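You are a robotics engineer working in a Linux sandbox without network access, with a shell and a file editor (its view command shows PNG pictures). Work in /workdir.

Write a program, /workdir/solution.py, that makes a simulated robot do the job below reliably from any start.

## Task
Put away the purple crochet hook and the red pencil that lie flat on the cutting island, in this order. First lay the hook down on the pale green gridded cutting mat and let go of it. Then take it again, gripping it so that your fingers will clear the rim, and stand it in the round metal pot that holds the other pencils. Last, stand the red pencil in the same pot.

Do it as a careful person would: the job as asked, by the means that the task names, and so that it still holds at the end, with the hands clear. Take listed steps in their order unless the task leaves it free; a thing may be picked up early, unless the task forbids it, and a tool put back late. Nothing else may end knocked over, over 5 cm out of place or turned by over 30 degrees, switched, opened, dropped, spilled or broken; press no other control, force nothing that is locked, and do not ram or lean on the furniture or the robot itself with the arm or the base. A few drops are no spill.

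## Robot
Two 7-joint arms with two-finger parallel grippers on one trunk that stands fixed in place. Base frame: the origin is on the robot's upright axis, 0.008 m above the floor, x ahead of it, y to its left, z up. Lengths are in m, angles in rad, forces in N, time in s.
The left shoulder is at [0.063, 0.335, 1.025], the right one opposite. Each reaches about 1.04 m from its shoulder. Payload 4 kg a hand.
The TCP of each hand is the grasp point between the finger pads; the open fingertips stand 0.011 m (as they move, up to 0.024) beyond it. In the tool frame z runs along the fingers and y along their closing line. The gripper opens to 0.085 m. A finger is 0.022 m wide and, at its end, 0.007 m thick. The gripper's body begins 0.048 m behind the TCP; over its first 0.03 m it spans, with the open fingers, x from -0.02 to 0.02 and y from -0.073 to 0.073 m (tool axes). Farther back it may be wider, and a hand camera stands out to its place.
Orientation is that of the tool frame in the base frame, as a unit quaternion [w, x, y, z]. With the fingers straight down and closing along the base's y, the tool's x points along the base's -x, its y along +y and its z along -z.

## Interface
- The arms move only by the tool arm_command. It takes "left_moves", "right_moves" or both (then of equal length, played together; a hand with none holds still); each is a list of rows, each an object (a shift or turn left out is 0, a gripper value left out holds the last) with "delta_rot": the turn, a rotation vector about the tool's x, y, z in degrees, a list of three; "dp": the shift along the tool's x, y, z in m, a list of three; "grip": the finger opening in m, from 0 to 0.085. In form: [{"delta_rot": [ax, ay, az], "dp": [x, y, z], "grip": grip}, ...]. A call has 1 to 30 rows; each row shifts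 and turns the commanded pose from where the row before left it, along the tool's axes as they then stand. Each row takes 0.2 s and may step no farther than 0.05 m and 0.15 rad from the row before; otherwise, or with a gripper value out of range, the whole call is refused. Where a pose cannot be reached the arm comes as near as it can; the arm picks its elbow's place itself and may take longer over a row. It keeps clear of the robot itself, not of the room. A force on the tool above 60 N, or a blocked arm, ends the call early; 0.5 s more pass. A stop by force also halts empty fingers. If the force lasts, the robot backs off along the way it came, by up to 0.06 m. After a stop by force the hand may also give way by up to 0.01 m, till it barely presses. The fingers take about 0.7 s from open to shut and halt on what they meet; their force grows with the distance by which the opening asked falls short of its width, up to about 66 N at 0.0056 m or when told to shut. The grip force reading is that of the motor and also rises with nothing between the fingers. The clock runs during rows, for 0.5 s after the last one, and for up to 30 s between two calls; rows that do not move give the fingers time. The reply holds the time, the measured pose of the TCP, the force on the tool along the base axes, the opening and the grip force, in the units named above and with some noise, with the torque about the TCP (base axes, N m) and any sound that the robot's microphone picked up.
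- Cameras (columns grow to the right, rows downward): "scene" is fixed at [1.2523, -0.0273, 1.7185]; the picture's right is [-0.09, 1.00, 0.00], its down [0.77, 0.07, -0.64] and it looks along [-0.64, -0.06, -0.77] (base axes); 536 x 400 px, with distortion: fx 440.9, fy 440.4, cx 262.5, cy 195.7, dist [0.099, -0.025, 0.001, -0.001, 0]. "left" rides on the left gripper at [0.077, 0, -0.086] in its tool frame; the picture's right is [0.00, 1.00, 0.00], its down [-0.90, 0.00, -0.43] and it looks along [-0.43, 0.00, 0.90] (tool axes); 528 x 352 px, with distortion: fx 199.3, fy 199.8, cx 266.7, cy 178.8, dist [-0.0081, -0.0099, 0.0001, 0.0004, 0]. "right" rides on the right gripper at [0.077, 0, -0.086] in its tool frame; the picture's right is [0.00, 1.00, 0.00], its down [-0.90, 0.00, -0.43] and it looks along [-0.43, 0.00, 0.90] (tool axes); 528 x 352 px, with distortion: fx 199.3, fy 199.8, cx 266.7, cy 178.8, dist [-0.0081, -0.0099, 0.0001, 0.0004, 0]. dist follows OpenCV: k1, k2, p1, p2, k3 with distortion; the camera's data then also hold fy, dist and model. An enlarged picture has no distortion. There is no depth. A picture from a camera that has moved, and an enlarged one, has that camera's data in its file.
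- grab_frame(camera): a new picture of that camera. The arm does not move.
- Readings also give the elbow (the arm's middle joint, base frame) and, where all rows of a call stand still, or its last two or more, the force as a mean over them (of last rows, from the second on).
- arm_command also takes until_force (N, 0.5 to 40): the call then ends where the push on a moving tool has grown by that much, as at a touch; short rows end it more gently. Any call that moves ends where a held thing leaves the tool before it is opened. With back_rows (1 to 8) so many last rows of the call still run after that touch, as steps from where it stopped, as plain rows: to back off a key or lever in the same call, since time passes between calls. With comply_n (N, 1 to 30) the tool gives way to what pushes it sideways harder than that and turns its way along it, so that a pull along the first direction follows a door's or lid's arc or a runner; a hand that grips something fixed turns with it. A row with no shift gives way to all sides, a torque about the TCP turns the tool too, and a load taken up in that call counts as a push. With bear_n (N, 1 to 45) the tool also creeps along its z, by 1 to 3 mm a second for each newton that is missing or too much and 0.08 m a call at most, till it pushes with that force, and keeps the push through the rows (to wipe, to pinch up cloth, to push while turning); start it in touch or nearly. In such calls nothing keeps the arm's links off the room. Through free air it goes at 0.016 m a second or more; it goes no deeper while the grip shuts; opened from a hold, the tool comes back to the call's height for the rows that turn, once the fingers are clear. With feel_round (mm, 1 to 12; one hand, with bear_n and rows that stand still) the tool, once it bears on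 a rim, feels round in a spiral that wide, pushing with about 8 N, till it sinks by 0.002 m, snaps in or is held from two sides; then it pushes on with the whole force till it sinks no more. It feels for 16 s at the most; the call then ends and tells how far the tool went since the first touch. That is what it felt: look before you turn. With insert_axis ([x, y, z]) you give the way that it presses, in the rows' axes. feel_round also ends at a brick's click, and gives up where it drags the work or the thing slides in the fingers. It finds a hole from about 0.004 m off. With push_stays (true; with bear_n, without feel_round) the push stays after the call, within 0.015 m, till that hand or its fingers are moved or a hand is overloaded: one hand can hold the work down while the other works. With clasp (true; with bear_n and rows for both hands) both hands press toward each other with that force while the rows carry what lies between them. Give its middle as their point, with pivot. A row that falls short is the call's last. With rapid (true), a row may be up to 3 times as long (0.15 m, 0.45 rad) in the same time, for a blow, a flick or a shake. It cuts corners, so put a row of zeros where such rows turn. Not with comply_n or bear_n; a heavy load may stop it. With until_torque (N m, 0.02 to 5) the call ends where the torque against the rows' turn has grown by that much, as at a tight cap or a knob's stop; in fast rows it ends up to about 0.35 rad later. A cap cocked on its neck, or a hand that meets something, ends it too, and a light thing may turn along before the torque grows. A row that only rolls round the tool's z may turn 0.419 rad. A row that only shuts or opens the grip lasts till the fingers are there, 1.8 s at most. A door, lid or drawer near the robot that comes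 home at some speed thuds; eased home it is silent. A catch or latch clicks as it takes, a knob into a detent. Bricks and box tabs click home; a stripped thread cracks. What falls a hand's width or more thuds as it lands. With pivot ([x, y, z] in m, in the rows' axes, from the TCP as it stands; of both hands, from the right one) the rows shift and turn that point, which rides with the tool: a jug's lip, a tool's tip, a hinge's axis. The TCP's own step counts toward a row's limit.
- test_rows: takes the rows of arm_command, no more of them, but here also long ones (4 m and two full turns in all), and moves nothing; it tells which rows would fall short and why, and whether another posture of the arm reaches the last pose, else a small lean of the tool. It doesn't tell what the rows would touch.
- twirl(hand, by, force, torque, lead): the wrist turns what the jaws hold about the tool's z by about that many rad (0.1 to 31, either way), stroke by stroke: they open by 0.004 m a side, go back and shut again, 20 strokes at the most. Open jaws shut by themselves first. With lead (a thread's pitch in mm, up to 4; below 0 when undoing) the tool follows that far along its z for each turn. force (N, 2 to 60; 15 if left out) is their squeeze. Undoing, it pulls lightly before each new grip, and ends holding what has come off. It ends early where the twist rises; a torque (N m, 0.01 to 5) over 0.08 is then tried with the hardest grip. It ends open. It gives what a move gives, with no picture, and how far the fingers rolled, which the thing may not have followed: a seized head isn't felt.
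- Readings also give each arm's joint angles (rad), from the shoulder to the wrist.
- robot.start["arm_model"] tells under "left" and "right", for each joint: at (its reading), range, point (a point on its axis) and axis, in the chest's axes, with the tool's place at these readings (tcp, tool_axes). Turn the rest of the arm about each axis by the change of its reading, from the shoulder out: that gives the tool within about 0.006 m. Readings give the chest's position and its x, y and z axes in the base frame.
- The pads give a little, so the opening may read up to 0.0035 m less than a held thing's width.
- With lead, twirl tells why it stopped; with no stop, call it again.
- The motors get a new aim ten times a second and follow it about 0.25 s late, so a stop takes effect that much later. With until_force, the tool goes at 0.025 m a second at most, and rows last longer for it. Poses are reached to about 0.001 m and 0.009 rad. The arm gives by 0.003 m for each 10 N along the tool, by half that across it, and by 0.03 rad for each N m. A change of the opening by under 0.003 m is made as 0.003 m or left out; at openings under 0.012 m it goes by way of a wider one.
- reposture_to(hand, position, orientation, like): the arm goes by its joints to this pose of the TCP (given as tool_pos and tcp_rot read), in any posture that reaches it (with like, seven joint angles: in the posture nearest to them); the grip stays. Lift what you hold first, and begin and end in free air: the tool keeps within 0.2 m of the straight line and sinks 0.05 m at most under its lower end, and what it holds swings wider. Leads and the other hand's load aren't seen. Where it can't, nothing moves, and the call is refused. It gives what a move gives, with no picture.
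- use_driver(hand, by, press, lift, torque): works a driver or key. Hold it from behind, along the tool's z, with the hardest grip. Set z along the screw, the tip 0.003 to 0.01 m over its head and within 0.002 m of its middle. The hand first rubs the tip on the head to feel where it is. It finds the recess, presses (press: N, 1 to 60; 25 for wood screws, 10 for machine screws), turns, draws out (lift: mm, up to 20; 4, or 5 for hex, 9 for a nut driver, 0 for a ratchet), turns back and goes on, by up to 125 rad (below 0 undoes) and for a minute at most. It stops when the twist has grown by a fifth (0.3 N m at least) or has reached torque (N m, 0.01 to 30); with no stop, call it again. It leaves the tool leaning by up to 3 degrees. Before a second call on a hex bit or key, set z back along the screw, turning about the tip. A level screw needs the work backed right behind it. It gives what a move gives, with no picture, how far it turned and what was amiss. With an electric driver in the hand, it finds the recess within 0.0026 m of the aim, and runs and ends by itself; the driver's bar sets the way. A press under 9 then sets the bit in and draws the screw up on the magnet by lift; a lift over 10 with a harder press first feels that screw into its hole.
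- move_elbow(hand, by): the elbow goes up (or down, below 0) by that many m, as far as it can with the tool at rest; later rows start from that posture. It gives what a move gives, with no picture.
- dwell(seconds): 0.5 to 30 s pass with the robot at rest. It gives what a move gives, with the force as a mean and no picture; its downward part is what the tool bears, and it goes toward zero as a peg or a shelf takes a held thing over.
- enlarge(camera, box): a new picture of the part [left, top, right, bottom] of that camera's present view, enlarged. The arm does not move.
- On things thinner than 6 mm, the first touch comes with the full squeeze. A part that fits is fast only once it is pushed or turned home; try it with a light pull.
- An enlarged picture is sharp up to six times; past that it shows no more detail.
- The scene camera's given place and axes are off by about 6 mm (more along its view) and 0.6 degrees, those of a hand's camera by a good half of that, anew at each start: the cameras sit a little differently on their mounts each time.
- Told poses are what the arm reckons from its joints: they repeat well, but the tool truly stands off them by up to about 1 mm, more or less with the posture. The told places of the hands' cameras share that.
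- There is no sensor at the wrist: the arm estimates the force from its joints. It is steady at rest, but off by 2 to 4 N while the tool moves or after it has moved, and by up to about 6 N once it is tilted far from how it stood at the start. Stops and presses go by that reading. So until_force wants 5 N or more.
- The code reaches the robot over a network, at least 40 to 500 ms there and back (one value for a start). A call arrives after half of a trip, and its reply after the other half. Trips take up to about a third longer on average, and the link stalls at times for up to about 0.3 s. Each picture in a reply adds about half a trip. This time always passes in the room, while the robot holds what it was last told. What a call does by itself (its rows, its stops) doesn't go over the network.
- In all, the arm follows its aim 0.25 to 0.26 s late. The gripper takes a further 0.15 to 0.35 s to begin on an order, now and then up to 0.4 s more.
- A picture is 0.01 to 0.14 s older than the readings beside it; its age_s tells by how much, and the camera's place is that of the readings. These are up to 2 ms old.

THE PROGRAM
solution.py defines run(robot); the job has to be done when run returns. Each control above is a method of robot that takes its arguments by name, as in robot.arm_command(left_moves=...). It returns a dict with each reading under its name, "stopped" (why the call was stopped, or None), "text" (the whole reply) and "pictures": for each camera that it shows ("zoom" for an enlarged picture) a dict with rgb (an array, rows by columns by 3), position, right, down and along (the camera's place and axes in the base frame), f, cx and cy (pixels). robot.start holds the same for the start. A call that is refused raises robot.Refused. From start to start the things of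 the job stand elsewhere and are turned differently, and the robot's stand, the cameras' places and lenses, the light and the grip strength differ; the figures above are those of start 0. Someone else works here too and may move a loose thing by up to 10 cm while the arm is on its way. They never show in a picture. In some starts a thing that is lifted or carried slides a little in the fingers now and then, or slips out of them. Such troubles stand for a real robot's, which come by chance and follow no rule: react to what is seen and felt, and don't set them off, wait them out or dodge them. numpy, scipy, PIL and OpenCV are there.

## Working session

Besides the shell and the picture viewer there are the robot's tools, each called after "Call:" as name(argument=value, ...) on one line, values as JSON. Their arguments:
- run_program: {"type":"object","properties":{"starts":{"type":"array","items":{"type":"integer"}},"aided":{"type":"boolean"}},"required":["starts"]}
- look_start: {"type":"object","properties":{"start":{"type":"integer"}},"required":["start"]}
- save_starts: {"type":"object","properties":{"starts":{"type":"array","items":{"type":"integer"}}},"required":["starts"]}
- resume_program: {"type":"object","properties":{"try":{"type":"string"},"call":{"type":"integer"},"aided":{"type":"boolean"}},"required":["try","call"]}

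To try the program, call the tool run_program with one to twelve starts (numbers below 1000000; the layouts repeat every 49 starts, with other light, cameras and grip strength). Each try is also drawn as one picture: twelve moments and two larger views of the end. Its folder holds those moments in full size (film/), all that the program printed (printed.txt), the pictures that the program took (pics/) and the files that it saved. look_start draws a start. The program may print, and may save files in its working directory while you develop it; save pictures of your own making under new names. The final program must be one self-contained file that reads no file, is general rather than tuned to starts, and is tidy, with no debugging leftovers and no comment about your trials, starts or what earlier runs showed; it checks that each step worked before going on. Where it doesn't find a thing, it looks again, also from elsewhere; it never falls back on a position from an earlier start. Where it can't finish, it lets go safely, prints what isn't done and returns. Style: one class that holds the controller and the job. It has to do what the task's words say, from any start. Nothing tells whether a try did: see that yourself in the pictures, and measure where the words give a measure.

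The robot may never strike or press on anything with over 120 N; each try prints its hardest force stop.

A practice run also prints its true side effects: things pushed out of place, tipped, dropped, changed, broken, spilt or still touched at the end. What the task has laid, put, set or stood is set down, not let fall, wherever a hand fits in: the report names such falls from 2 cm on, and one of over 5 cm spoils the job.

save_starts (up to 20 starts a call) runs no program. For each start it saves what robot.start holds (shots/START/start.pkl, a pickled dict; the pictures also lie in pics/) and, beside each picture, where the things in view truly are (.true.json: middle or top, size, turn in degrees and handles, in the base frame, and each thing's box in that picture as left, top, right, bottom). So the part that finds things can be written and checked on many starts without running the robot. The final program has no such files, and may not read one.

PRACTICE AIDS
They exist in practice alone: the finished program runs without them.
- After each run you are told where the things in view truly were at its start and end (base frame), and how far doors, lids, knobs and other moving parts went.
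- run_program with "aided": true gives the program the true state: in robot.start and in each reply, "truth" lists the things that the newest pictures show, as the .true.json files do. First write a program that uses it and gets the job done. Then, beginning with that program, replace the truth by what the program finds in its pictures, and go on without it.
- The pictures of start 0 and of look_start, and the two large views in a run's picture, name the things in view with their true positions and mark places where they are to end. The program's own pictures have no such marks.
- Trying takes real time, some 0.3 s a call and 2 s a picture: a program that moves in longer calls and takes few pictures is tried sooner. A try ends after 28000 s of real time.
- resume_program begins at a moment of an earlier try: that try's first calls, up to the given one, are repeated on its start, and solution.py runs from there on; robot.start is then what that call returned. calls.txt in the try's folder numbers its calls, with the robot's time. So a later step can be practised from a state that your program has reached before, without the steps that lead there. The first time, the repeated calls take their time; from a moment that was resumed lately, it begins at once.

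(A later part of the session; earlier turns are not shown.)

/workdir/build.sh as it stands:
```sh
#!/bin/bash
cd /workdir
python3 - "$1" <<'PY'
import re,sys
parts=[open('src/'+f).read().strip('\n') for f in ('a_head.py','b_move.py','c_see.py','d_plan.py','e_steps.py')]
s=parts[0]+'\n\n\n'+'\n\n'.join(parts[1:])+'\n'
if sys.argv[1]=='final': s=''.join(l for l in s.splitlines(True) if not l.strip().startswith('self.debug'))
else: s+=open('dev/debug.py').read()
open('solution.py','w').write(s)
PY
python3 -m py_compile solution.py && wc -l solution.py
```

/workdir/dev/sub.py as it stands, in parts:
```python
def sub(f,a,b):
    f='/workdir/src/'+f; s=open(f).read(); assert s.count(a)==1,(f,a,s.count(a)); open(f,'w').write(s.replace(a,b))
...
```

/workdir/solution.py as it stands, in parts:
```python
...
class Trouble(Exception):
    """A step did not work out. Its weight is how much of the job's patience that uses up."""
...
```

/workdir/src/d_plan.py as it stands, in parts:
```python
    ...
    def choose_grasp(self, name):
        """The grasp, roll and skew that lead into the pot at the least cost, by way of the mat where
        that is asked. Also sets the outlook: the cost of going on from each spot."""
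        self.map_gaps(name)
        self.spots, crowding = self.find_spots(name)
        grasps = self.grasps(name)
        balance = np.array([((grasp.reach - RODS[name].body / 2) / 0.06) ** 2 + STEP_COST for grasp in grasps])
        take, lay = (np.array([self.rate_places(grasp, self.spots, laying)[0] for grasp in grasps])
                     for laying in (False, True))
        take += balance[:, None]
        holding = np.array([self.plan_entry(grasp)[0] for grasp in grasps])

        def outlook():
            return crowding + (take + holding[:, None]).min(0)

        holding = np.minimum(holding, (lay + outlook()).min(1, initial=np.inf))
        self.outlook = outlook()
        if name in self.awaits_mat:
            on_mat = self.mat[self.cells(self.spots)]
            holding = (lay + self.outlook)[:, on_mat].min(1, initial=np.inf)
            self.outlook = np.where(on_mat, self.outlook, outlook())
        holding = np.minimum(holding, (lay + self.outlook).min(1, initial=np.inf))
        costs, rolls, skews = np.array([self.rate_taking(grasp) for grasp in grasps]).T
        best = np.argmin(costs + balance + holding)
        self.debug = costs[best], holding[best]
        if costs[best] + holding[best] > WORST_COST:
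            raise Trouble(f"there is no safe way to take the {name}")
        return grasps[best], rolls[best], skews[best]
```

```bash
cd /workdir && cp -r src src_v11 && sed -n 36,52p runs/045_start112/dbg.txt | cut -c1-260; python3 dev/pens.py 045_start112 137 143
```

```text
[111 216] check_hold pencil w0.0088 centre err al 0.9 ac -0.1 y -1.1
[113 220] touch True [ 0.7   -0.318  0.966  1.679  0.527 -0.   ] F[0.8, -0.3, 2.5] over 0.2
[117 224] confirm pencil [ 0.7054 -0.3545  0.943   1.6794  0.    ] [0.99 0.17] err al -0.1 ac -1.7 z -1.0 an 0.2
[117 224] choose_grasp pencil left reach 0.141 turn 180 pitch 60 roll 0 skew 0 [ 0.5 57.5]
[125 246] confirm pencil [ 0.705  -0.36    0.943   1.6832  0.    ] [0.99 0.25] err al -5.6 ac -0.5 z -1.0 an 0.4
[126 248] MOVED fabric bolt [0.654, 0.084, 0.647] -86.0 -> [0.66, -0.257, 0.591] -86.0 0 /pick
[127 251] touch True [ 0.688 -0.205  0.961 -1.462  1.05  -0.002] F[1.9, -2.4, 4.5] over -0.5
[127 251] feel_top [-1.4 -0.4 -1.  -0.5]
[130 255] plan_entry pencil cost 57.6
[136 264] find_pot [0.701  0.214  0.9362] [0.51 0.28] [-5.   1.  -0.8]
[137 264] measure_hold pencil True [0.46 0.49] true swing 0.1
[137 264] check_hold pencil w0.0088 centre err al 5.2 ac -0.1 y 0.6
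[140 278] touch False [ 0.72   0.218  1.093 -2.448 -0.362  0.026] F[-1.6, 0.8, 3.4] dz -4.1
[143 286] find_pot [0.701  0.214  0.9362] [0.49 0.28] [-5.   1.  -0.8]
[154 301] find_pot [0.707  0.214  0.9362] [0.45 0.24] [ 1.   1.  -0.8]
[154 301] find_standing hook 0.99
[154 301] find_standing pencil 0.93
138 /stand 271.4 pot [0.706 0.213 0.997] 9.0 pinch (az  55 r 18 z219) butt (az  18 r 11 z 79) F [-1.3, 3.5, 3.3] 0.0088 False
      H(az -55 r 32 z 75)74 160(az-153 r 37 z 83)8 168(az  18 r 37 z 86)13 168(az-102 r 38 z 87)9 176(az 102 r 40 z 91)9 176(az -15 r 37 z 90)14 184(az 152 r 39 z 95)8
139 /stand 275.2 pot [0.706 0.213 0.997] 9.0 pinch (az  21 r 30 z155) butt (az  17 r  7 z 15) F [0.7, 1.5, 2.5] 0.0088 False
      H(az -55 r 32 z 75)74 160(az  20 r 21 z100)9 160(az-153 r 37 z 83)8 168(az  18 r 37 z 86)13 168(az-102 r 38 z 87)9 176(az -15 r 37 z 90)14 176(az 102 r 40 z 91)9 184(az 152 r 39 z 95)8
140 /stand/touch 278.1 pot [0.706 0.213 0.997] 9.0 pinch (az  22 r 31 z138) butt (az  24 r  8 z -1) F [-1.6, 0.8, 3.4] 0.0088 False
      H(az -55 r 32 z 75)74 160(az  22 r 21 z 84)9 160(az-153 r 37 z 83)8 168(az  18 r 37 z 86)13 168(az-102 r 38 z 87)9 176(az -15 r 37 z 90)14 176(az 102 r 40 z 91)9 184(az 152 r 39 z 95)8
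141 /stand 279.3 pot [0.706 0.213 0.997] 9.0 pinch (az  22 r 31 z138) butt (az  24 r  8 z -1) F [-1.7, 0.9, 3.4] 0.0168 False
      H(az -55 r 32 z 75)74 160(az  38 r 21 z 76)29 160(az-153 r 37 z 83)8 168(az  18 r 37 z 86)13 168(az-102 r 38 z 87)9 176(az -15 r 37 z 90)14 176(az 102 r 40 z 91)9 184(az 152 r 39 z 95)8
142 /stand 285.8 pot [0.706 0.213 0.997] 9.0 pinch (az 153 r 47 z349) butt (az  19 r 11 z219) F [-2.3, 3.7, 2.9] 0.0168 False
      H(az -55 r 32 z 75)74 160(az  38 r 21 z 76)29 160(az-153 r 37 z 83)8 168(az-102 r 38 z 87)9 168(az  18 r 37 z 86)13 176(az 102 r 40 z 91)9 176(az -15 r 37 z 90)14 184(az 152 r 39 z 95)8
```

```bash
cd /workdir && sed -n 1,250p src/c_see.py
```

```text
    # ------------------------------------------------------------------ pictures

    def snap(self, camera, box):
        """An enlarged picture, with the pose and the opening of the hand that took it."""
        picture = self.robot.enlarge(camera=camera, box=[int(v) for v in box])["pictures"]["zoom"]
        return picture, ((*self.frame(camera), self.opening(camera)) if camera in HANDS else None)

    def view(self, camera, picture, stance):
        """The View of a picture, with the camera's place corrected and the gripper masked out."""
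        image = np.log(picture["rgb"].astype(np.float32) + 8)
        eye = np.array(picture["position"], float)
        if stance:
            eye += stance[1] @ self.mount[camera]
        lens = np.array([[picture["f"], 0, picture["cx"]], [0, picture["f"], picture["cy"]], [0, 0, 1]])
        turn = lens @ np.array([picture["right"], picture["down"], picture["along"]])
        matrix = np.c_[turn, -turn @ eye]
        valid = np.ones(image.shape[:2], np.float32)
        if stance:
            tcp, axes, opening = stance
            spheres = hand_spheres(opening)
            spheres = spheres[spheres[:, 2] > -0.09]
            centres = tcp + spheres[:, :3] @ axes.T
            rays = (centres - eye) / norm(centres - eye)[:, None]
            across = np.cross(rays, axes[:, 1])
            across /= norm(across)[:, None]
            arc = np.linspace(0, 2 * np.pi, 16, endpoint=False)[:, None, None]
            ring = (np.cos(arc) * across + np.sin(arc) * np.cross(rays, across)) * (spheres[:, 3:] + 0.0025)
            for outline in project(matrix, centres + ring).transpose(1, 0, 2):
                cv2.fillPoly(valid, [np.clip(outline, -9999, 9999).astype(np.int32)], 0)
        return View(image, valid, matrix)

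    def look_at(self, camera, points):
        """A View of just as much of the camera's field as shows the points."""
        lens = self.robot.start["pictures"][camera]
        eye, turn = np.array(lens["position"]), np.array([lens["right"], lens["down"], lens["along"]])
        if camera in HANDS:
            tcp, axes = self.frame(camera)
            eye, turn = tcp + axes @ CAMERA, turn @ self.frame(camera, self.robot.start)[1] @ axes.T
        pixels = project(np.c_[turn, -turn @ eye], points) * lens["f"] + [lens["cx"], lens["cy"]]
        size = np.array(lens["rgb"].shape[1::-1])
        low = np.clip(pixels.min(0), 0, size - 60)
        high = np.clip(pixels.max(0), low + 60, size)
        return self.view(camera, *self.snap(camera, [*low, *high]))

    @staticmethod
    def block(centre, half, bottom, top):
        """The corners of an upright square block."""
        return np.array([[centre[0] + x, centre[1] + y, z]
                         for x, y, z in product((-half, half), (-half, half), (bottom, top))])

    @staticmethod
    def level_grid(corner, shape, step, height):
        rows, columns = np.indices(shape)
        return np.dstack([corner[0] + rows * step, corner[1] + columns * step, np.full(shape, height)])

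    @staticmethod
    def read(view, points):
        """The log colours that a view shows at a grid of points, and which of them it shows."""
        pixels = project(view.matrix, points)
        return sample(view.image, pixels), sample(view.valid, pixels) > 0.99

    @staticmethod
    def tint(image):
        """Red over green and blue over green."""
        return image[..., ::2] - image[..., 1:2]

    def calibrate(self, hand, shots):
        """Find how a camera sits on its mount from the edges of the open finger pads."""
        tcp, axes, opening = shots[0][1]
        matrix = self.view(hand, *shots[0]).matrix
        inner, outer, tip = opening / 2, opening / 2 + 0.0066, 0.011
        edges = np.array([[(0.011, inner, tip), (0.011, outer, tip)], [(0.011, inner, tip), (-0.011, inner, tip)],
                          [(-0.011, inner, tip), (-0.011, inner, -0.02)], [(0.011, inner, tip), (0.011, inner, -0.02)],
                          [(0.011, outer, tip), (0.011, outer, -0.02)]])
        edges = np.concatenate([edges, edges * [1, -1, 1]])
        steps = np.linspace(0.15, 0.85, 8)[:, None]
        points = (edges[:, :1] * (1 - steps) + edges[:, 1:] * steps).reshape(-1, 3)
        run = np.diff(project(matrix, tcp + edges @ axes.T), axis=1)[:, 0]
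        normals = np.repeat(run[:, ::-1] * [1, -1] / norm(run)[:, None], len(steps), 0)
        greys = [np.log(picture["rgb"].mean(2).astype(np.float32) + 8) for picture, _ in shots]
        shift = np.zeros(3)
        for span, blur in ((0.008, 1.5), (0.0012, 0.8)):
            tried = shift + np.array(list(product(np.linspace(-span, span, 21), repeat=3)))
            pixels = project(matrix, tcp + (points - tried[:, None]) @ axes.T)
            score = 0
            for grey in greys:
                slope = np.dstack(np.gradient(cv2.GaussianBlur(grey, (0, 0), blur))[::-1])
                score = score + np.sqrt(np.abs(dot(sample(slope, pixels), normals))).mean(1)
            shift = tried[np.argmax(score)]
        self.mount[hand] = self.mount[hand] + shift

    # ------------------------------------------------------------------ finding things

    @classmethod
    def stereo(cls, views, heights, shrink):
        """Points on the edges that the views agree on, found by sweeping a level plane."""
        def small(image):
            return cv2.resize(image, None, fx=1 / shrink, fy=1 / shrink, interpolation=cv2.INTER_AREA)

        def plane(matrix, height):
            return np.c_[matrix[:, :2], matrix[:, 2] * height + matrix[:, 3]]

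        def mismatch(difference):
            return cv2.blur(cv2.transform(np.abs(difference), np.ones((1, 3))), (7, 7))

        scale = np.array([[1, 0, (1 - shrink) / 2], [0, 1, (1 - shrink) / 2], [0, 0, shrink]]) / shrink
        views = [View(small(v.image), small(v.valid), scale @ v.matrix) for v in views]
        smooth = [cv2.GaussianBlur(v.image, (0, 0), 0.9) for v in views]
        details = [image - cv2.GaussianBlur(image, (0, 0), 3.5) for image in smooth]
        size, cloud = views[0].valid.shape[::-1], []
        for index, view in enumerate(views):
            costs = np.empty((len(heights), *view.valid.shape), np.float32)
            for level, height in enumerate(heights):
                first, second = np.full((2, *view.valid.shape), 9, np.float32)
                for other in set(range(len(views))) - {index}:
                    warp = plane(views[other].matrix, height) @ np.linalg.inv(plane(view.matrix, height))
                    seen, valid = (cv2.warpPerspective(a, warp, size, flags=cv2.INTER_LINEAR | cv2.WARP_INVERSE_MAP)
                                   for a in (details[other], views[other].valid))
                    cost = mismatch(seen - details[index]) + 9 * (1 - valid)
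                    first, second = np.minimum(first, cost), np.minimum(second, np.maximum(first, cost))
                costs[level] = (first + second) / 2
            best = np.clip(costs.argmin(0), 1, len(heights) - 2)
            below, least, above = (np.take_along_axis(costs, best[None] + k, 0)[0] for k in (-1, 0, 1))
            costs[np.abs(heights[:, None, None] - heights[best]) < 0.007 + 0.006 * shrink] = 9
            sure = (least < 0.6 * mismatch(details[index])) & (least < 0.7 * costs.min(0))
            sure &= (least <= np.minimum(below, above)) & (cv2.erode(view.valid, disc(3)) > 0.99)
            sure = cv2.morphologyEx(sure.astype(np.uint8), cv2.MORPH_OPEN, np.ones((3, 3))) > 0
            edge = np.hypot(*np.gradient(smooth[index], axis=(0, 1))).sum(2)
            sure &= edge > 0.75 * cv2.dilate(edge, disc(6))
            part = (below - above) / np.maximum(2 * (np.maximum(below, above) - least), 1e-6)
            level = (heights[best] + np.clip(part, -0.5, 0.5) * (heights[1] - heights[0]))[sure]
            rows, columns = np.nonzero(sure)
            eye, rays = cls.eye(view), np.c_[columns, rows, np.ones(len(rows))] @ np.linalg.inv(view.matrix[:, :3]).T
            cloud.append(eye + rays * ((level - eye[2]) / rays[:, 2])[:, None])
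        return cloud

    @staticmethod
    def agreed(clouds, within):
        """The points of several clouds that another cloud has too."""
        kept = []
        for index, cloud in enumerate(clouds):
            others = cKDTree(np.vstack(clouds[:index] + clouds[index + 1:]))
            kept.append(cloud[others.query(cloud, distance_upper_bound=within)[0] < within])
        return np.vstack(kept)

    @staticmethod
    def cells(points):
        """The map cells of points."""
        index = np.rint((points[..., :2] - MAP_CORNER) / CELL).astype(int)
        return np.clip(index[..., 0], 0, MAP_SHAPE[0] - 1), np.clip(index[..., 1], 0, MAP_SHAPE[1] - 1)

    def map_heights(self, views):
        """Set the height of the top and the relief of what lies on it. Returns which map cells
        show flat markings, such as the mat's grid."""
        levels, self.relief, flat = [], np.zeros(MAP_SHAPE), np.zeros(MAP_SHAPE, bool)
        heights = np.arange(EYE_HEIGHT - 0.47, EYE_HEIGHT - 0.2, 0.004)
        for series in views.values():
            cloud = self.agreed(self.stereo(series, heights, 1) + self.stereo(series, heights[::2], 2), 0.005)
            spread = cloud[np.unique(np.rint(cloud / 0.012), axis=0, return_index=True)[1], 2]
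            counts = [np.sum(np.abs(spread - height) < 0.005) for height in heights]
            level = np.median(spread[np.abs(spread - heights[np.argmax(counts)]) < 0.007])
            above = cloud[:, 2] - level + MAT_THICKNESS
            np.maximum.at(self.relief, self.cells(cloud), np.where(above > 0.016, above, 0))
            flat[self.cells(cloud[np.abs(above - MAT_THICKNESS) < 0.008])] = True
            levels.append(level - MAT_THICKNESS / 2)
        self.top = np.median(self.felt or levels)
        return flat

    def map_surfaces(self, views, flat):
        """Set which map cells are the mat and which of them are bare. Returns the colours of all
        cells and which of the others are free of edges."""
        grid = self.level_grid(MAP_CORNER, MAP_SHAPE, CELL, self.top + MAT_THICKNESS)
        layers, slopes = [], []
        for series in views.values():
            stack = []
            for view in series:
                image, valid = self.read(view._replace(image=cv2.GaussianBlur(view.image, (0, 0), 1.2)), grid)
                stack.append(np.where(valid[..., None], image, np.nan))
                slopes.append(np.hypot(*np.gradient(stack[-1], axis=(0, 1))).max(2))
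            if layers:
                stack = stack - middle((middle(stack) - middle(layers)).reshape(-1, 3))
            layers += list(stack)
        mosaic = middle(layers)
        plain = middle(slopes) < 0.07
        tint, light = self.tint(mosaic), mosaic[..., 1]
        bright = light > np.nanpercentile(light[flat], 90) - 0.4
        labels, count = ndimage.label(ndimage.binary_opening(bright, disc(3)))
        inner = ndimage.binary_erosion(labels > 0, disc(3))
        marks = ndimage.sum(flat & inner, labels, np.arange(1, count + 1))
        if not count or marks.max() < 30:
            raise Trouble("the cutting mat was not found")
        self.mat = ndimage.binary_fill_holes(labels == 1 + np.argmax(marks))
        depth = ndimage.distance_transform_edt(self.mat) * CELL
        colour = middle(mosaic[(depth > 0.01) & (depth < 0.04)])
        off = tint - self.tint(colour)
        bluer = np.clip(np.nanpercentile(off[depth > 0.01, 1], 90) / 2, 0.04, 0.1)
        bare = self.mat & (np.abs(off[..., 0]) < 0.1) & (off[..., 1] < bluer) & (light > colour[1] - 0.3)
        bare = ndimage.median_filter(bare, 3)
        for things in (self.mat & ~bare, ~ndimage.binary_dilation(self.mat, disc(2)) & ~plain):
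            labels = ndimage.label(ndimage.binary_fill_holes(things))[0]
            for label, box in enumerate(ndimage.find_objects(labels), 1):
                thing = labels[box] == label
                if thing.sum() >= 8 and max(thing.shape) * CELL < 0.065:
                    self.relief[box] = np.maximum(self.relief[box], 0.02 * thing)
        self.bare = bare & (self.relief == 0)
        return mosaic, plain & ~self.mat & (self.relief == 0)

    def map_free_top(self, plain):
        """Set which map cells are the empty top between the mat, the pot and the rods, and how far
        each cell is outside that part of the island (below 0 inside it)."""
        marks = np.transpose(self.cells(np.array([self.pot, *(place[:3] for place in self.lying.values())])))
        hull, ring = np.zeros(MAP_SHAPE, np.uint8), np.zeros(MAP_SHAPE, np.uint8)
        cv2.fillPoly(hull, [cv2.convexHull(np.vstack([np.argwhere(self.mat), marks])[:, ::-1].astype(np.int32))], 1)
        for row, column in marks[1:]:
            cv2.circle(ring, (int(column), int(row)), 7, 1)
        labels = ndimage.label(ndimage.binary_opening(plain, disc(2)))[0]
        counts = np.bincount(labels[ring > 0], minlength=2)
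        self.free = (labels == 1 + np.argmax(counts[1:])) & (cv2.dilate(hull, disc(5)) > 0)
        outside = (hull == 0) | (self.relief > 0.025)
        self.astray = (ndimage.distance_transform_edt(outside) - ndimage.distance_transform_edt(~outside)) * CELL

    def tidy_relief(self, mosaic):
        """Drop tall specks, and fill in tall things between their edges wherever the top doesn't show."""
        for least in (0.1, 0.06):
            support = cv2.filter2D((self.relief > least - 0.02).astype(np.float32), -1, disc(8))
            self.relief[(self.relief > least) & (support < 16)] = 0
        tall = np.where(self.relief > 0.025, self.relief, 0).astype(np.float32)
        filled = cv2.dilate(cv2.morphologyEx(tall, cv2.MORPH_CLOSE, disc(40)), disc(8))
        clear = np.zeros(MAP_SHAPE, bool)
        for name, place in self.lying.items():
            clear[self.cells(along_rod(place, np.arange(0, RODS[name].length, CELL / 2)))] = True
        clear = ndimage.binary_dilation(clear, disc(4)) | self.mat | self.free
        clear |= np.abs(mosaic - middle(mosaic[self.free])).max(2) < 0.25
        clear |= norm(self.level_grid(MAP_CORNER, MAP_SHAPE, CELL, self.top) - self.pot) < POT_RADIUS + 0.03
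        self.relief = np.maximum(self.relief, filled * ndimage.binary_opening(~clear, disc(3)))

    def rim_scores(self, views, corner, shape, step):
        """For each place of a grid, how much of a ring like the pot's rim the views show round it."""
        reach = int(POT_RADIUS / step) + 4
        rows, columns = np.mgrid[-reach:reach + 1, -reach:reach + 1] * step
        ring = np.exp(-((np.hypot(rows, columns) - POT_RADIUS + 0.001) / 0.002) ** 2)
        ring /= ring.sum()
        twice = 2 * np.arctan2(columns, rows)
        grid = self.level_grid(corner, shape, step, self.top + POT_HEIGHT)
        total, weight = 0, 0.3
        for view in views:
            image, valid = self.read(view, grid)
            valid = ndimage.binary_erosion(valid, iterations=3).astype(float)
            dx, dy = np.gradient(cv2.GaussianBlur(image.mean(2), (0, 0), 0.8) / step)
```

```bash
cd /workdir && sed -n 251,480p src/c_see.py
```

```text
            strength = valid / (dx ** 2 + dy ** 2 + 30 ** 2)
            total = total + (cv2.filter2D((dx ** 2 - dy ** 2) * strength, -1, ring * np.cos(twice))
                             + cv2.filter2D(2 * dx * dy * strength, -1, ring * np.sin(twice)))
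            weight = weight + cv2.filter2D(valid, -1, ring)
        return total / weight

    def find_pot(self, views, near=None):
        """The middle of the pot's foot, or None."""
        if near is None:
            corner, shape, step = MAP_CORNER, tuple(2 * n for n in MAP_SHAPE), CELL / 2
        else:
            corner, shape, step = near[:2] - 0.18, (360, 360), 0.001
        scores = self.rim_scores(views, corner, shape, step)
        best = np.unravel_index(np.argmax(scores), shape)
        self.debug = scores[best], np.max(np.where(np.hypot(*(np.indices(shape) - np.array(best)[:, None, None])) * step > 0.012, scores, 0))
        return np.r_[corner + np.array(best) * step, self.top] if scores[best] > 0.38 else None

    def find_pencils(self, views):
        """The feet and the tops of the pencils in the pot, found by their sharpened wooden ends."""
        turns, radii = np.radians(np.arange(0, 360, 1.5)), np.arange(0.038, 0.068, 0.0015)
        heights = np.arange(POT_HEIGHT + 0.016, PENCIL_TOPS, 0.002)
        grid = self.pot + (way(turns)[:, None] * radii[:, None])[:, :, None] + heights[:, None] * UP
        blobs, colours = [], []
        for view in views:
            pixels = project(view.matrix, grid)
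            millimetre = norm(pixels - np.roll(pixels, 1, 0)).mean() / (1000 * radii.mean() * turns[1])
            image = cv2.GaussianBlur(view.image, (0, 0), 0.5 * millimetre)
            over = image - np.median(image, (0, 1))
            warmth = over[..., 0] - over[..., 2]
            wood = np.clip(np.minimum.reduce([warmth / 0.3, (1.1 - warmth) / 0.3, over[..., 1] / 0.4]), 0, 1)
            blob = cv2.GaussianBlur(wood, (0, 0), 1.5 * millimetre) - cv2.GaussianBlur(wood, (0, 0), 7 * millimetre)
            pixels = pixels.reshape(len(turns), -1, 2)
            blobs.append(sample(blob, pixels))
            colours.append(sample(cv2.GaussianBlur(image, (0, 0), millimetre), pixels))
        scores = (np.mean(blobs, 0) - np.std(blobs, 0) - 0.5 * norm(np.std(colours, 0))).reshape(grid.shape[:3])
        peaks = scores == ndimage.maximum_filter(scores, (7, 15, 40), mode=("wrap", "nearest", "nearest"))
        cones = grid[peaks & (scores > 0.1) & (heights > heights[0])]
        feet = self.pot + PENCIL_FEET * way(bearing(cones - self.pot))
        return list(zip(feet, feet + 1.16 * (cones - feet)))

    def find_shafts(self, views):
        """The feet and the rough tops of the pencils in the pot, found as lines unlike both their sides."""
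        turns, skews = np.radians(np.arange(0, 360, 2))[:, None], np.radians(np.arange(-16, 17, 2))
        feet = self.pot + PENCIL_FEET * way(turns + 2 * skews)
        rises = self.pot + (POT_RADIUS - 0.0085) * way(turns - skews) + POT_HEIGHT * UP - feet
        points = feet[:, :, None] + np.linspace(0.2, 1.15, 16)[:, None] * rises[:, :, None]
        ridges, colours = [], []
        for view in views:
            across = np.cross(rises[:, :, None], points - self.eye(view))
            across /= norm(across)[..., None]
            view = view._replace(image=cv2.GaussianBlur(view.image, (0, 0), 1.5))
            left, *inner, right = (self.read(view, (points + aside * across).reshape(-1, 16, 3))[0]
                                   for aside in (-0.0075, -0.0015, 0.0015, 0.0075))
            ridges.append(np.sqrt(np.clip(dot(inner - left, inner - right).min(0), 0, 0.25)))
            colours += inner
        scores = (np.mean(ridges, 0) - 0.3 * norm(np.std(colours, 0))).mean(-1).reshape(feet.shape[:2])
        found = (scores == ndimage.maximum_filter1d(scores.max(1), 13, mode="wrap")[:, None]) & (scores > 0.12)
        return list(zip(feet[found], (feet + 1.35 * rises)[found]))

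    def find_standing(self, name, views):
        """The foot and the top of a rod that stands in the pot, upright or leaning on its rim; or None."""
        rod, steps = RODS[name], np.arange(-0.045, 0.046, 0.005)
        feet = np.array([(x, y, POT_FLOOR) for x, y in product(steps, steps) if np.hypot(x, y) < 0.047])
        rims = (POT_RADIUS - 0.003 - rod.width / 2) * way(np.radians(np.arange(0, 360, 3))) + POT_HEIGHT * UP
        upward = np.vstack([rims[:, None] - feet, np.tile(UP, (1, len(feet), 1))])
        upward /= norm(upward)[..., None]
        along = np.linspace(0.02, rod.length - 0.02, 16)
        points = self.pot + feet[:, None] + along[:, None] * upward[:, :, None]
        scores = []
        for view in views:
            tint = self.tint(cv2.GaussianBlur(view.image, (0, 0), 1.5))
            like = np.clip(self.likeness(name, tint - np.median(tint, (0, 1))) / 0.7, 0, 1)
            seen = sample(like, project(view.matrix, points).reshape(len(upward), -1, 2)).reshape(points.shape[:3])
            scores.append([seen[..., along < rod.body].mean(-1), seen[..., rod.length - along < rod.body].mean(-1)])
        scores = np.mean(scores, 0).max(0)
        best = np.unravel_index(np.argmax(scores), scores.shape)
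        self.debug = scores[best]
        foot = self.pot + feet[best[1]]
        return (foot, foot + rod.length * upward[best]) if scores[best] > 0.45 else None

    @staticmethod
    def likeness(name, tint):
        """About 1 for the colour of the rod and 0 for a dull one, given the tint over the ground's."""
        red, blue = tint[..., 0], tint[..., 1]
        if name == "hook":
            return np.minimum(red / 0.37, blue / 0.52) - 2 * np.maximum(red - blue - 0.1, 0)
        return red + np.minimum(blue + 0.15, 0) - 2 * np.maximum(blue - 0.3, 0)

    def fit_rod(self, name, view, line):
        """Fit a rod to what a view shows near a line through the middle of its coloured body. Returns
        that line, the share of the body that shows, and a vote for the tip lying ahead; or None."""
        rod, step = RODS[name], 0.0005
        along, across = np.arange(-0.17, 0.17, step), np.arange(-0.018, 0.0181, step)
        inside, span = np.abs(across) < 0.33 * rod.width, round(rod.body / step)
        flanks = [np.abs(across - side * (rod.width / 2 + 0.005)) < 0.002 for side in (-1, 1)]
        for _ in range(3):
            left = way(line[3] + np.pi / 2)
            image, valid = self.read(view, along_rod(line, along)[:, None] + across[:, None] * left)
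            near = valid & (np.abs(along) < rod.body * 0.7)[:, None] & (np.abs(across) > rod.width * 0.7)
            if near.sum() < 200:
                return None
            image = cv2.GaussianBlur(image, (0, 0), 1.2)
            like = self.likeness(name, self.tint(image) - np.median(self.tint(image)[near], 0)) * valid
            known = valid[:, inside].all(1)
            ground = np.minimum(*(like[:, flank].mean(1) for flank in flanks))
            profile = ndimage.gaussian_filter1d(like[:, inside].mean(1) - np.maximum(ground, 0), 2)
            full = np.percentile(profile[np.abs(along) < rod.body / 2], 85)
            if full < 0.35:
                return None
            gain = known * np.clip(profile / full - 0.55, -0.3, 0.3)
            slide = along[np.argmax(ndimage.uniform_filter1d(gain, span) - 0.02 * np.abs(along))]
            hits = (np.abs(along - slide) < rod.body / 2) & (gain > 0)
            if hits.sum() < 40:
                return None
            weight = np.maximum(like[hits] - 0.4 * full, 1e-6) * (np.abs(across) < rod.width)
            skew, offset = np.polyfit(along[hits] - slide, weight @ across / weight.sum(1), 1)
            line = np.r_[along_rod(line, slide) + offset * left, line[3] + np.arctan(skew), line[4]]
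        beyond = np.abs(along - slide) - rod.body / 2
        if np.mean(gain[(beyond > 0.012) & (beyond < 0.035)] > 0) > 0.3:
            return None
        if (weight > 0.15 * full).sum(1).mean() * step > rod.width * 1.6:
            return None
        soft = cv2.blur(image, (3, 5))
        ridge = np.minimum(norm(soft[:, 8:-8] - soft[:, :-16]), norm(soft[:, 8:-8] - soft[:, 16:]))
        ridge = ridge[:, np.abs(across[8:-8]) < 0.003]
        tips = [(beyond > 0.004) & (beyond < 0.7 * (rod.length - rod.body)) & (side * (along - slide) > 0)
                & valid[:, np.abs(across) < 0.007].all(1) for side in (-1, 1)]
        marks = [np.median(ridge[tip], 0).max() if tip.sum() > 5 else 0.12 for tip in tips]
        return line, hits.sum() / span, marks[1] - marks[0]

    def streaks(self, name, view, near):
        """The lines of the streaks of a rod's colour that a view shows on the top."""
        corner, shape = (MAP_CORNER, (693, 933)) if near is None else (near[:2] - 0.3, (400, 400))
        grid = self.level_grid(corner, shape, 0.0015, self.top + RODS[name].height / 2)
        image, valid = self.read(view, grid)
        if not valid.any():
            return
        tint = self.tint(cv2.GaussianBlur(image, (0, 0), 1))
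        labels = ndimage.label(valid & (self.likeness(name, tint - np.median(tint[valid], 0)) > 0.45))[0]
        for label, box in enumerate(ndimage.find_objects(labels), 1):
            points = grid[box][labels[box] == label]
            if 50 < len(points) < 1500:
                spread, axes = np.linalg.eigh(np.cov(points[:, :2].T))
                if spread[1] > 0.008 ** 2 and spread[0] < 0.006 ** 2:
                    centre = points.mean(0)
                    yield np.r_[centre[:2], self.ground(centre) + RODS[name].height / 2, bearing(axes[:, 1]), 0]

    def without_pot(self, view):
        """The view without what the pot hides."""
        ring = self.pot + POT_RADIUS * way(np.radians(np.arange(0, 360, 15)))
        points, valid = np.vstack([ring, ring + POT_HEIGHT * UP]), view.valid.copy()
        if (points @ view.matrix[2, :3] + view.matrix[2, 3]).min() > 0.02:
            cv2.fillPoly(valid, [cv2.convexHull(project(view.matrix, points).astype(np.int32))], 0)
        return view._replace(valid=valid)

    def find_rod(self, name, views, near=None):
        """Where a rod lies, as the place of its butt followed by its heading and slope; or None."""
        rod, views = RODS[name], [self.without_pot(view) for view in views]
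        tries = [(view, line) for view in views for line in self.streaks(name, view, near)]
        for last in (False, False, True):
            fits = [(self.fit_rod(name, view, line), view) for view, line in tries]
            fits = [(*fit, self.eye(view)) for fit, view in fits if fit and fit[1] > 0.5]
            if not fits:
                return None
            lines, shares, votes, eyes = map(np.array, zip(*fits))
            alike = (norm(lines[:, None, :3] - lines[:, :3]) < 0.025) & (
                np.abs(np.sin(lines[:, None, 3] - lines[:, 3])) < 0.2)
            best = np.argmax(alike @ shares + 0.1 * shares)
            kept, turned = alike[best], np.sign(np.cos(lines[:, 3] - lines[best, 3]))
            weights = shares ** 12 * kept / (shares ** 12 @ kept)
            ahead = (weights * turned) @ way(lines[:, 3]) * np.sign((weights * turned) @ votes + 1e-9)
            slope = lines[best, 4] * np.sign(ahead @ way(lines[best, 3]))
            line = np.r_[weights @ lines[:, :3], bearing(ahead), slope]
            if not last:
                line = self.lift_line(rod, line, lines[kept], eyes[kept])
                tries = [(view, line) for view in views]
        self.debug = kept.sum(), len(fits), shares[kept].max(), (weights * turned) @ votes
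        sure = kept.sum() > 1 and shares[kept].max() > 0.6
        return np.r_[along_rod(line, -rod.body / 2), line[3:]] if sure else None

    def lift_line(self, rod, line, sights, eyes):
        """A rod's line, lifted off the ground where its sights from several eyes cross above it."""
        normals = np.array([np.cross(along_rod(sight, 1) - sight[:3], sight[:3] - eye)
                            for sight, eye in zip(sights, eyes)])
        normals /= norm(normals)[:, None]
        free, ends = np.array([way(line[3] + np.pi / 2), UP]), along_rod(line, [-rod.body / 2, rod.body / 2])
        if len(eyes) < 2 or np.linalg.svd(normals @ free.T, compute_uv=False)[1] < 0.1:
            return line
        ends += [np.linalg.lstsq(normals @ free.T, dot(normals, eyes - end), rcond=None)[0] @ free for end in ends]
        lowest = self.ground(ends) + rod.height / 2
        if (ends[:, 2] - lowest).max() < 0.008:
            return np.r_[line[:2], lowest.max(), line[3], 0]
        ends[:, 2] = np.maximum(ends[:, 2], lowest)
        ahead = ends[1] - ends[0]
        return np.r_[ends.mean(0), bearing(ahead), np.arcsin(ahead[2] / norm(ahead))]

    def measure_hold(self):
        """The grasp of a rod held by its tip, turned in the fingers as far as the hand's camera
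        shows its butt to have swung; or None."""
        grasp, (tcp, axes) = self.taken, self.frame(self.taken.hand)
        swings, across = np.arange(0.66, -0.24, -0.004), np.arange(-0.015, 0.0151, 0.001)
        butts = np.array([rod_in_hand(grasp._replace(pitch=grasp.pitch + swing))[0] for swing in swings])
        strip = tcp + (butts[:, None] + across[:, None] * [0, 1, 0]) @ axes.T
        image, valid = self.read(self.look_at(grasp.hand, strip.reshape(-1, 3)), strip)
        swings, image = swings[valid.all(1)], image[valid.all(1)]
        if not np.any(swings > 0.5):
            return None
        image = cv2.blur(image, (3, 3))
        colour = np.median(image[swings > 0.5][:, np.abs(across) < 0.003], (0, 1))
        apart = norm(self.tint(image - colour)) + 0.25 * np.abs((image - colour).mean(2))
        like = np.clip(1.5 - apart / 0.25, 0, 1)
        clear = 1 - np.minimum(like[:, :4].mean(1), like[:, -4:].mean(1))
        scores = np.cumsum((like[:, np.abs(across) < 0.006] - 0.5) * clear[:, None], 0).max(1)
        best = np.argmax(scores - 20 * np.abs(swings))
        self.debug = np.degrees(swings[best]), scores[best] / (best + 1)
        if scores[best] < 0.28 * best or swings[best] > 0.45:
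            return None
        return grasp._replace(pitch=grasp.pitch + swings[best])

    @staticmethod
    def eye(view):
        return -np.linalg.solve(view.matrix[:, :3], view.matrix[:, 3])

    def ground(self, point):
        """The height of the surface at a place."""
        return self.top + MAT_THICKNESS * self.mat[self.cells(point)]
```

```bash
cd /workdir && cat runs/*/dbg.txt | grep MOVED | sed -E 's/^\[[0-9 ]*\] MOVED ([a-z ]*) \[.* (\/[a-z_\/]*)?$/\1 \2/' | awk '{k=$1" "$2; c[k]++} END{for(k in c) print c[k],k}' | sort -rn | head -20; grep MOVED runs/*/dbg.txt | grep -E "cutting mat|pencil pot" | cut -c1-170 | head -20; ls runs | wc -l
```

```text
1021 sewing pattern
524 red /locate/survey
510 red /inspect_pot
250 red /locate/inspect_pot
177 red /locate
120 red /pick/travel
117 red /inspect_pot/travel
103 fabric bolt
72 crochet hook
69 red /pick
69 red /locate/inspect_pot/travel
38 red /locate/travel
32 red /locate/inspect_pot/glimpse_pot
30 red /pick/confirm
28 red /pick/touch
22 red 
20 red /recover
20 red /inspect_pot/glimpse_pot
16 white /inspect_pot
9 red /locate/travel/untangle
runs/012_start17/dbg.txt:[114 242] MOVED pencil pot [0.455, -0.023, 0.984] -95.0 -> [0.49, -0.036, 0.984] -93.0 0 /stand
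runs/022_start71/dbg.txt:[242 439] MOVED pencil pot [0.704, -0.214, 0.984] -48.0 -> [0.759, -0.123, 0.984] 11.0 0 /stand/travel
runs/022_start71/dbg.txt:[286 497] MOVED pencil pot [0.763, -0.124, 0.984] 10.0 -> [0.766, -0.127, 0.984] 10.0 0 /stand/touch
runs/022_start71/dbg.txt:[364 601] MOVED pencil pot [0.766, -0.127, 0.984] 10.0 -> [0.772, -0.13, 0.984] 9.0 0 /pick/travel
runs/031_start109/dbg.txt:[169 328] MOVED pencil pot [0.485, -0.061, 0.986] -93.0 -> [0.483, -0.057, 0.986] -93.0 0 /stand
runs/033_start158/dbg.txt:[148 263] MOVED pencil pot [0.487, -0.061, 0.986] -93.0 -> [0.531, -0.018, 0.986] -98.0 0 /stand
runs/033_start169/dbg.txt:[170 318] MOVED pencil pot [0.705, -0.215, 0.984] -48.0 -> [0.701, -0.2, 0.984] -46.0 0 /pick/travel
runs/036_start169/dbg.txt:[98 200] MOVED pencil pot [0.705, -0.215, 0.984] -48.0 -> [0.684, -0.278, 0.984] -32.0 0 /inspect_pot/travel
runs/042_start158/dbg.txt:[71 128] MOVED pencil pot [0.486, -0.061, 0.986] -93.0 -> [0.483, -0.064, 0.986] -93.0 0 /stand
210
```

```bash
cd /workdir && python3 - <<'E'
import sys; sys.path.insert(0,'dev')
from sub import sub
sub('d_plan.py','''            raise Trouble(f"there is no safe way to take the {name}")''','''            self.mapped = False
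            raise Trouble(f"there is no safe way to take the {name}", weight=3)''')
E
./build.sh final; grep -n debug solution.py; awk 'length>120' solution.py; python3 dev/lint.py; cp solution.py final_v2.py; rm -rf src_v11; cp -r src src_v11
```

```text
1365 solution.py
attrs never read {'weight'}
triple blank 0 double blank in class 0
```

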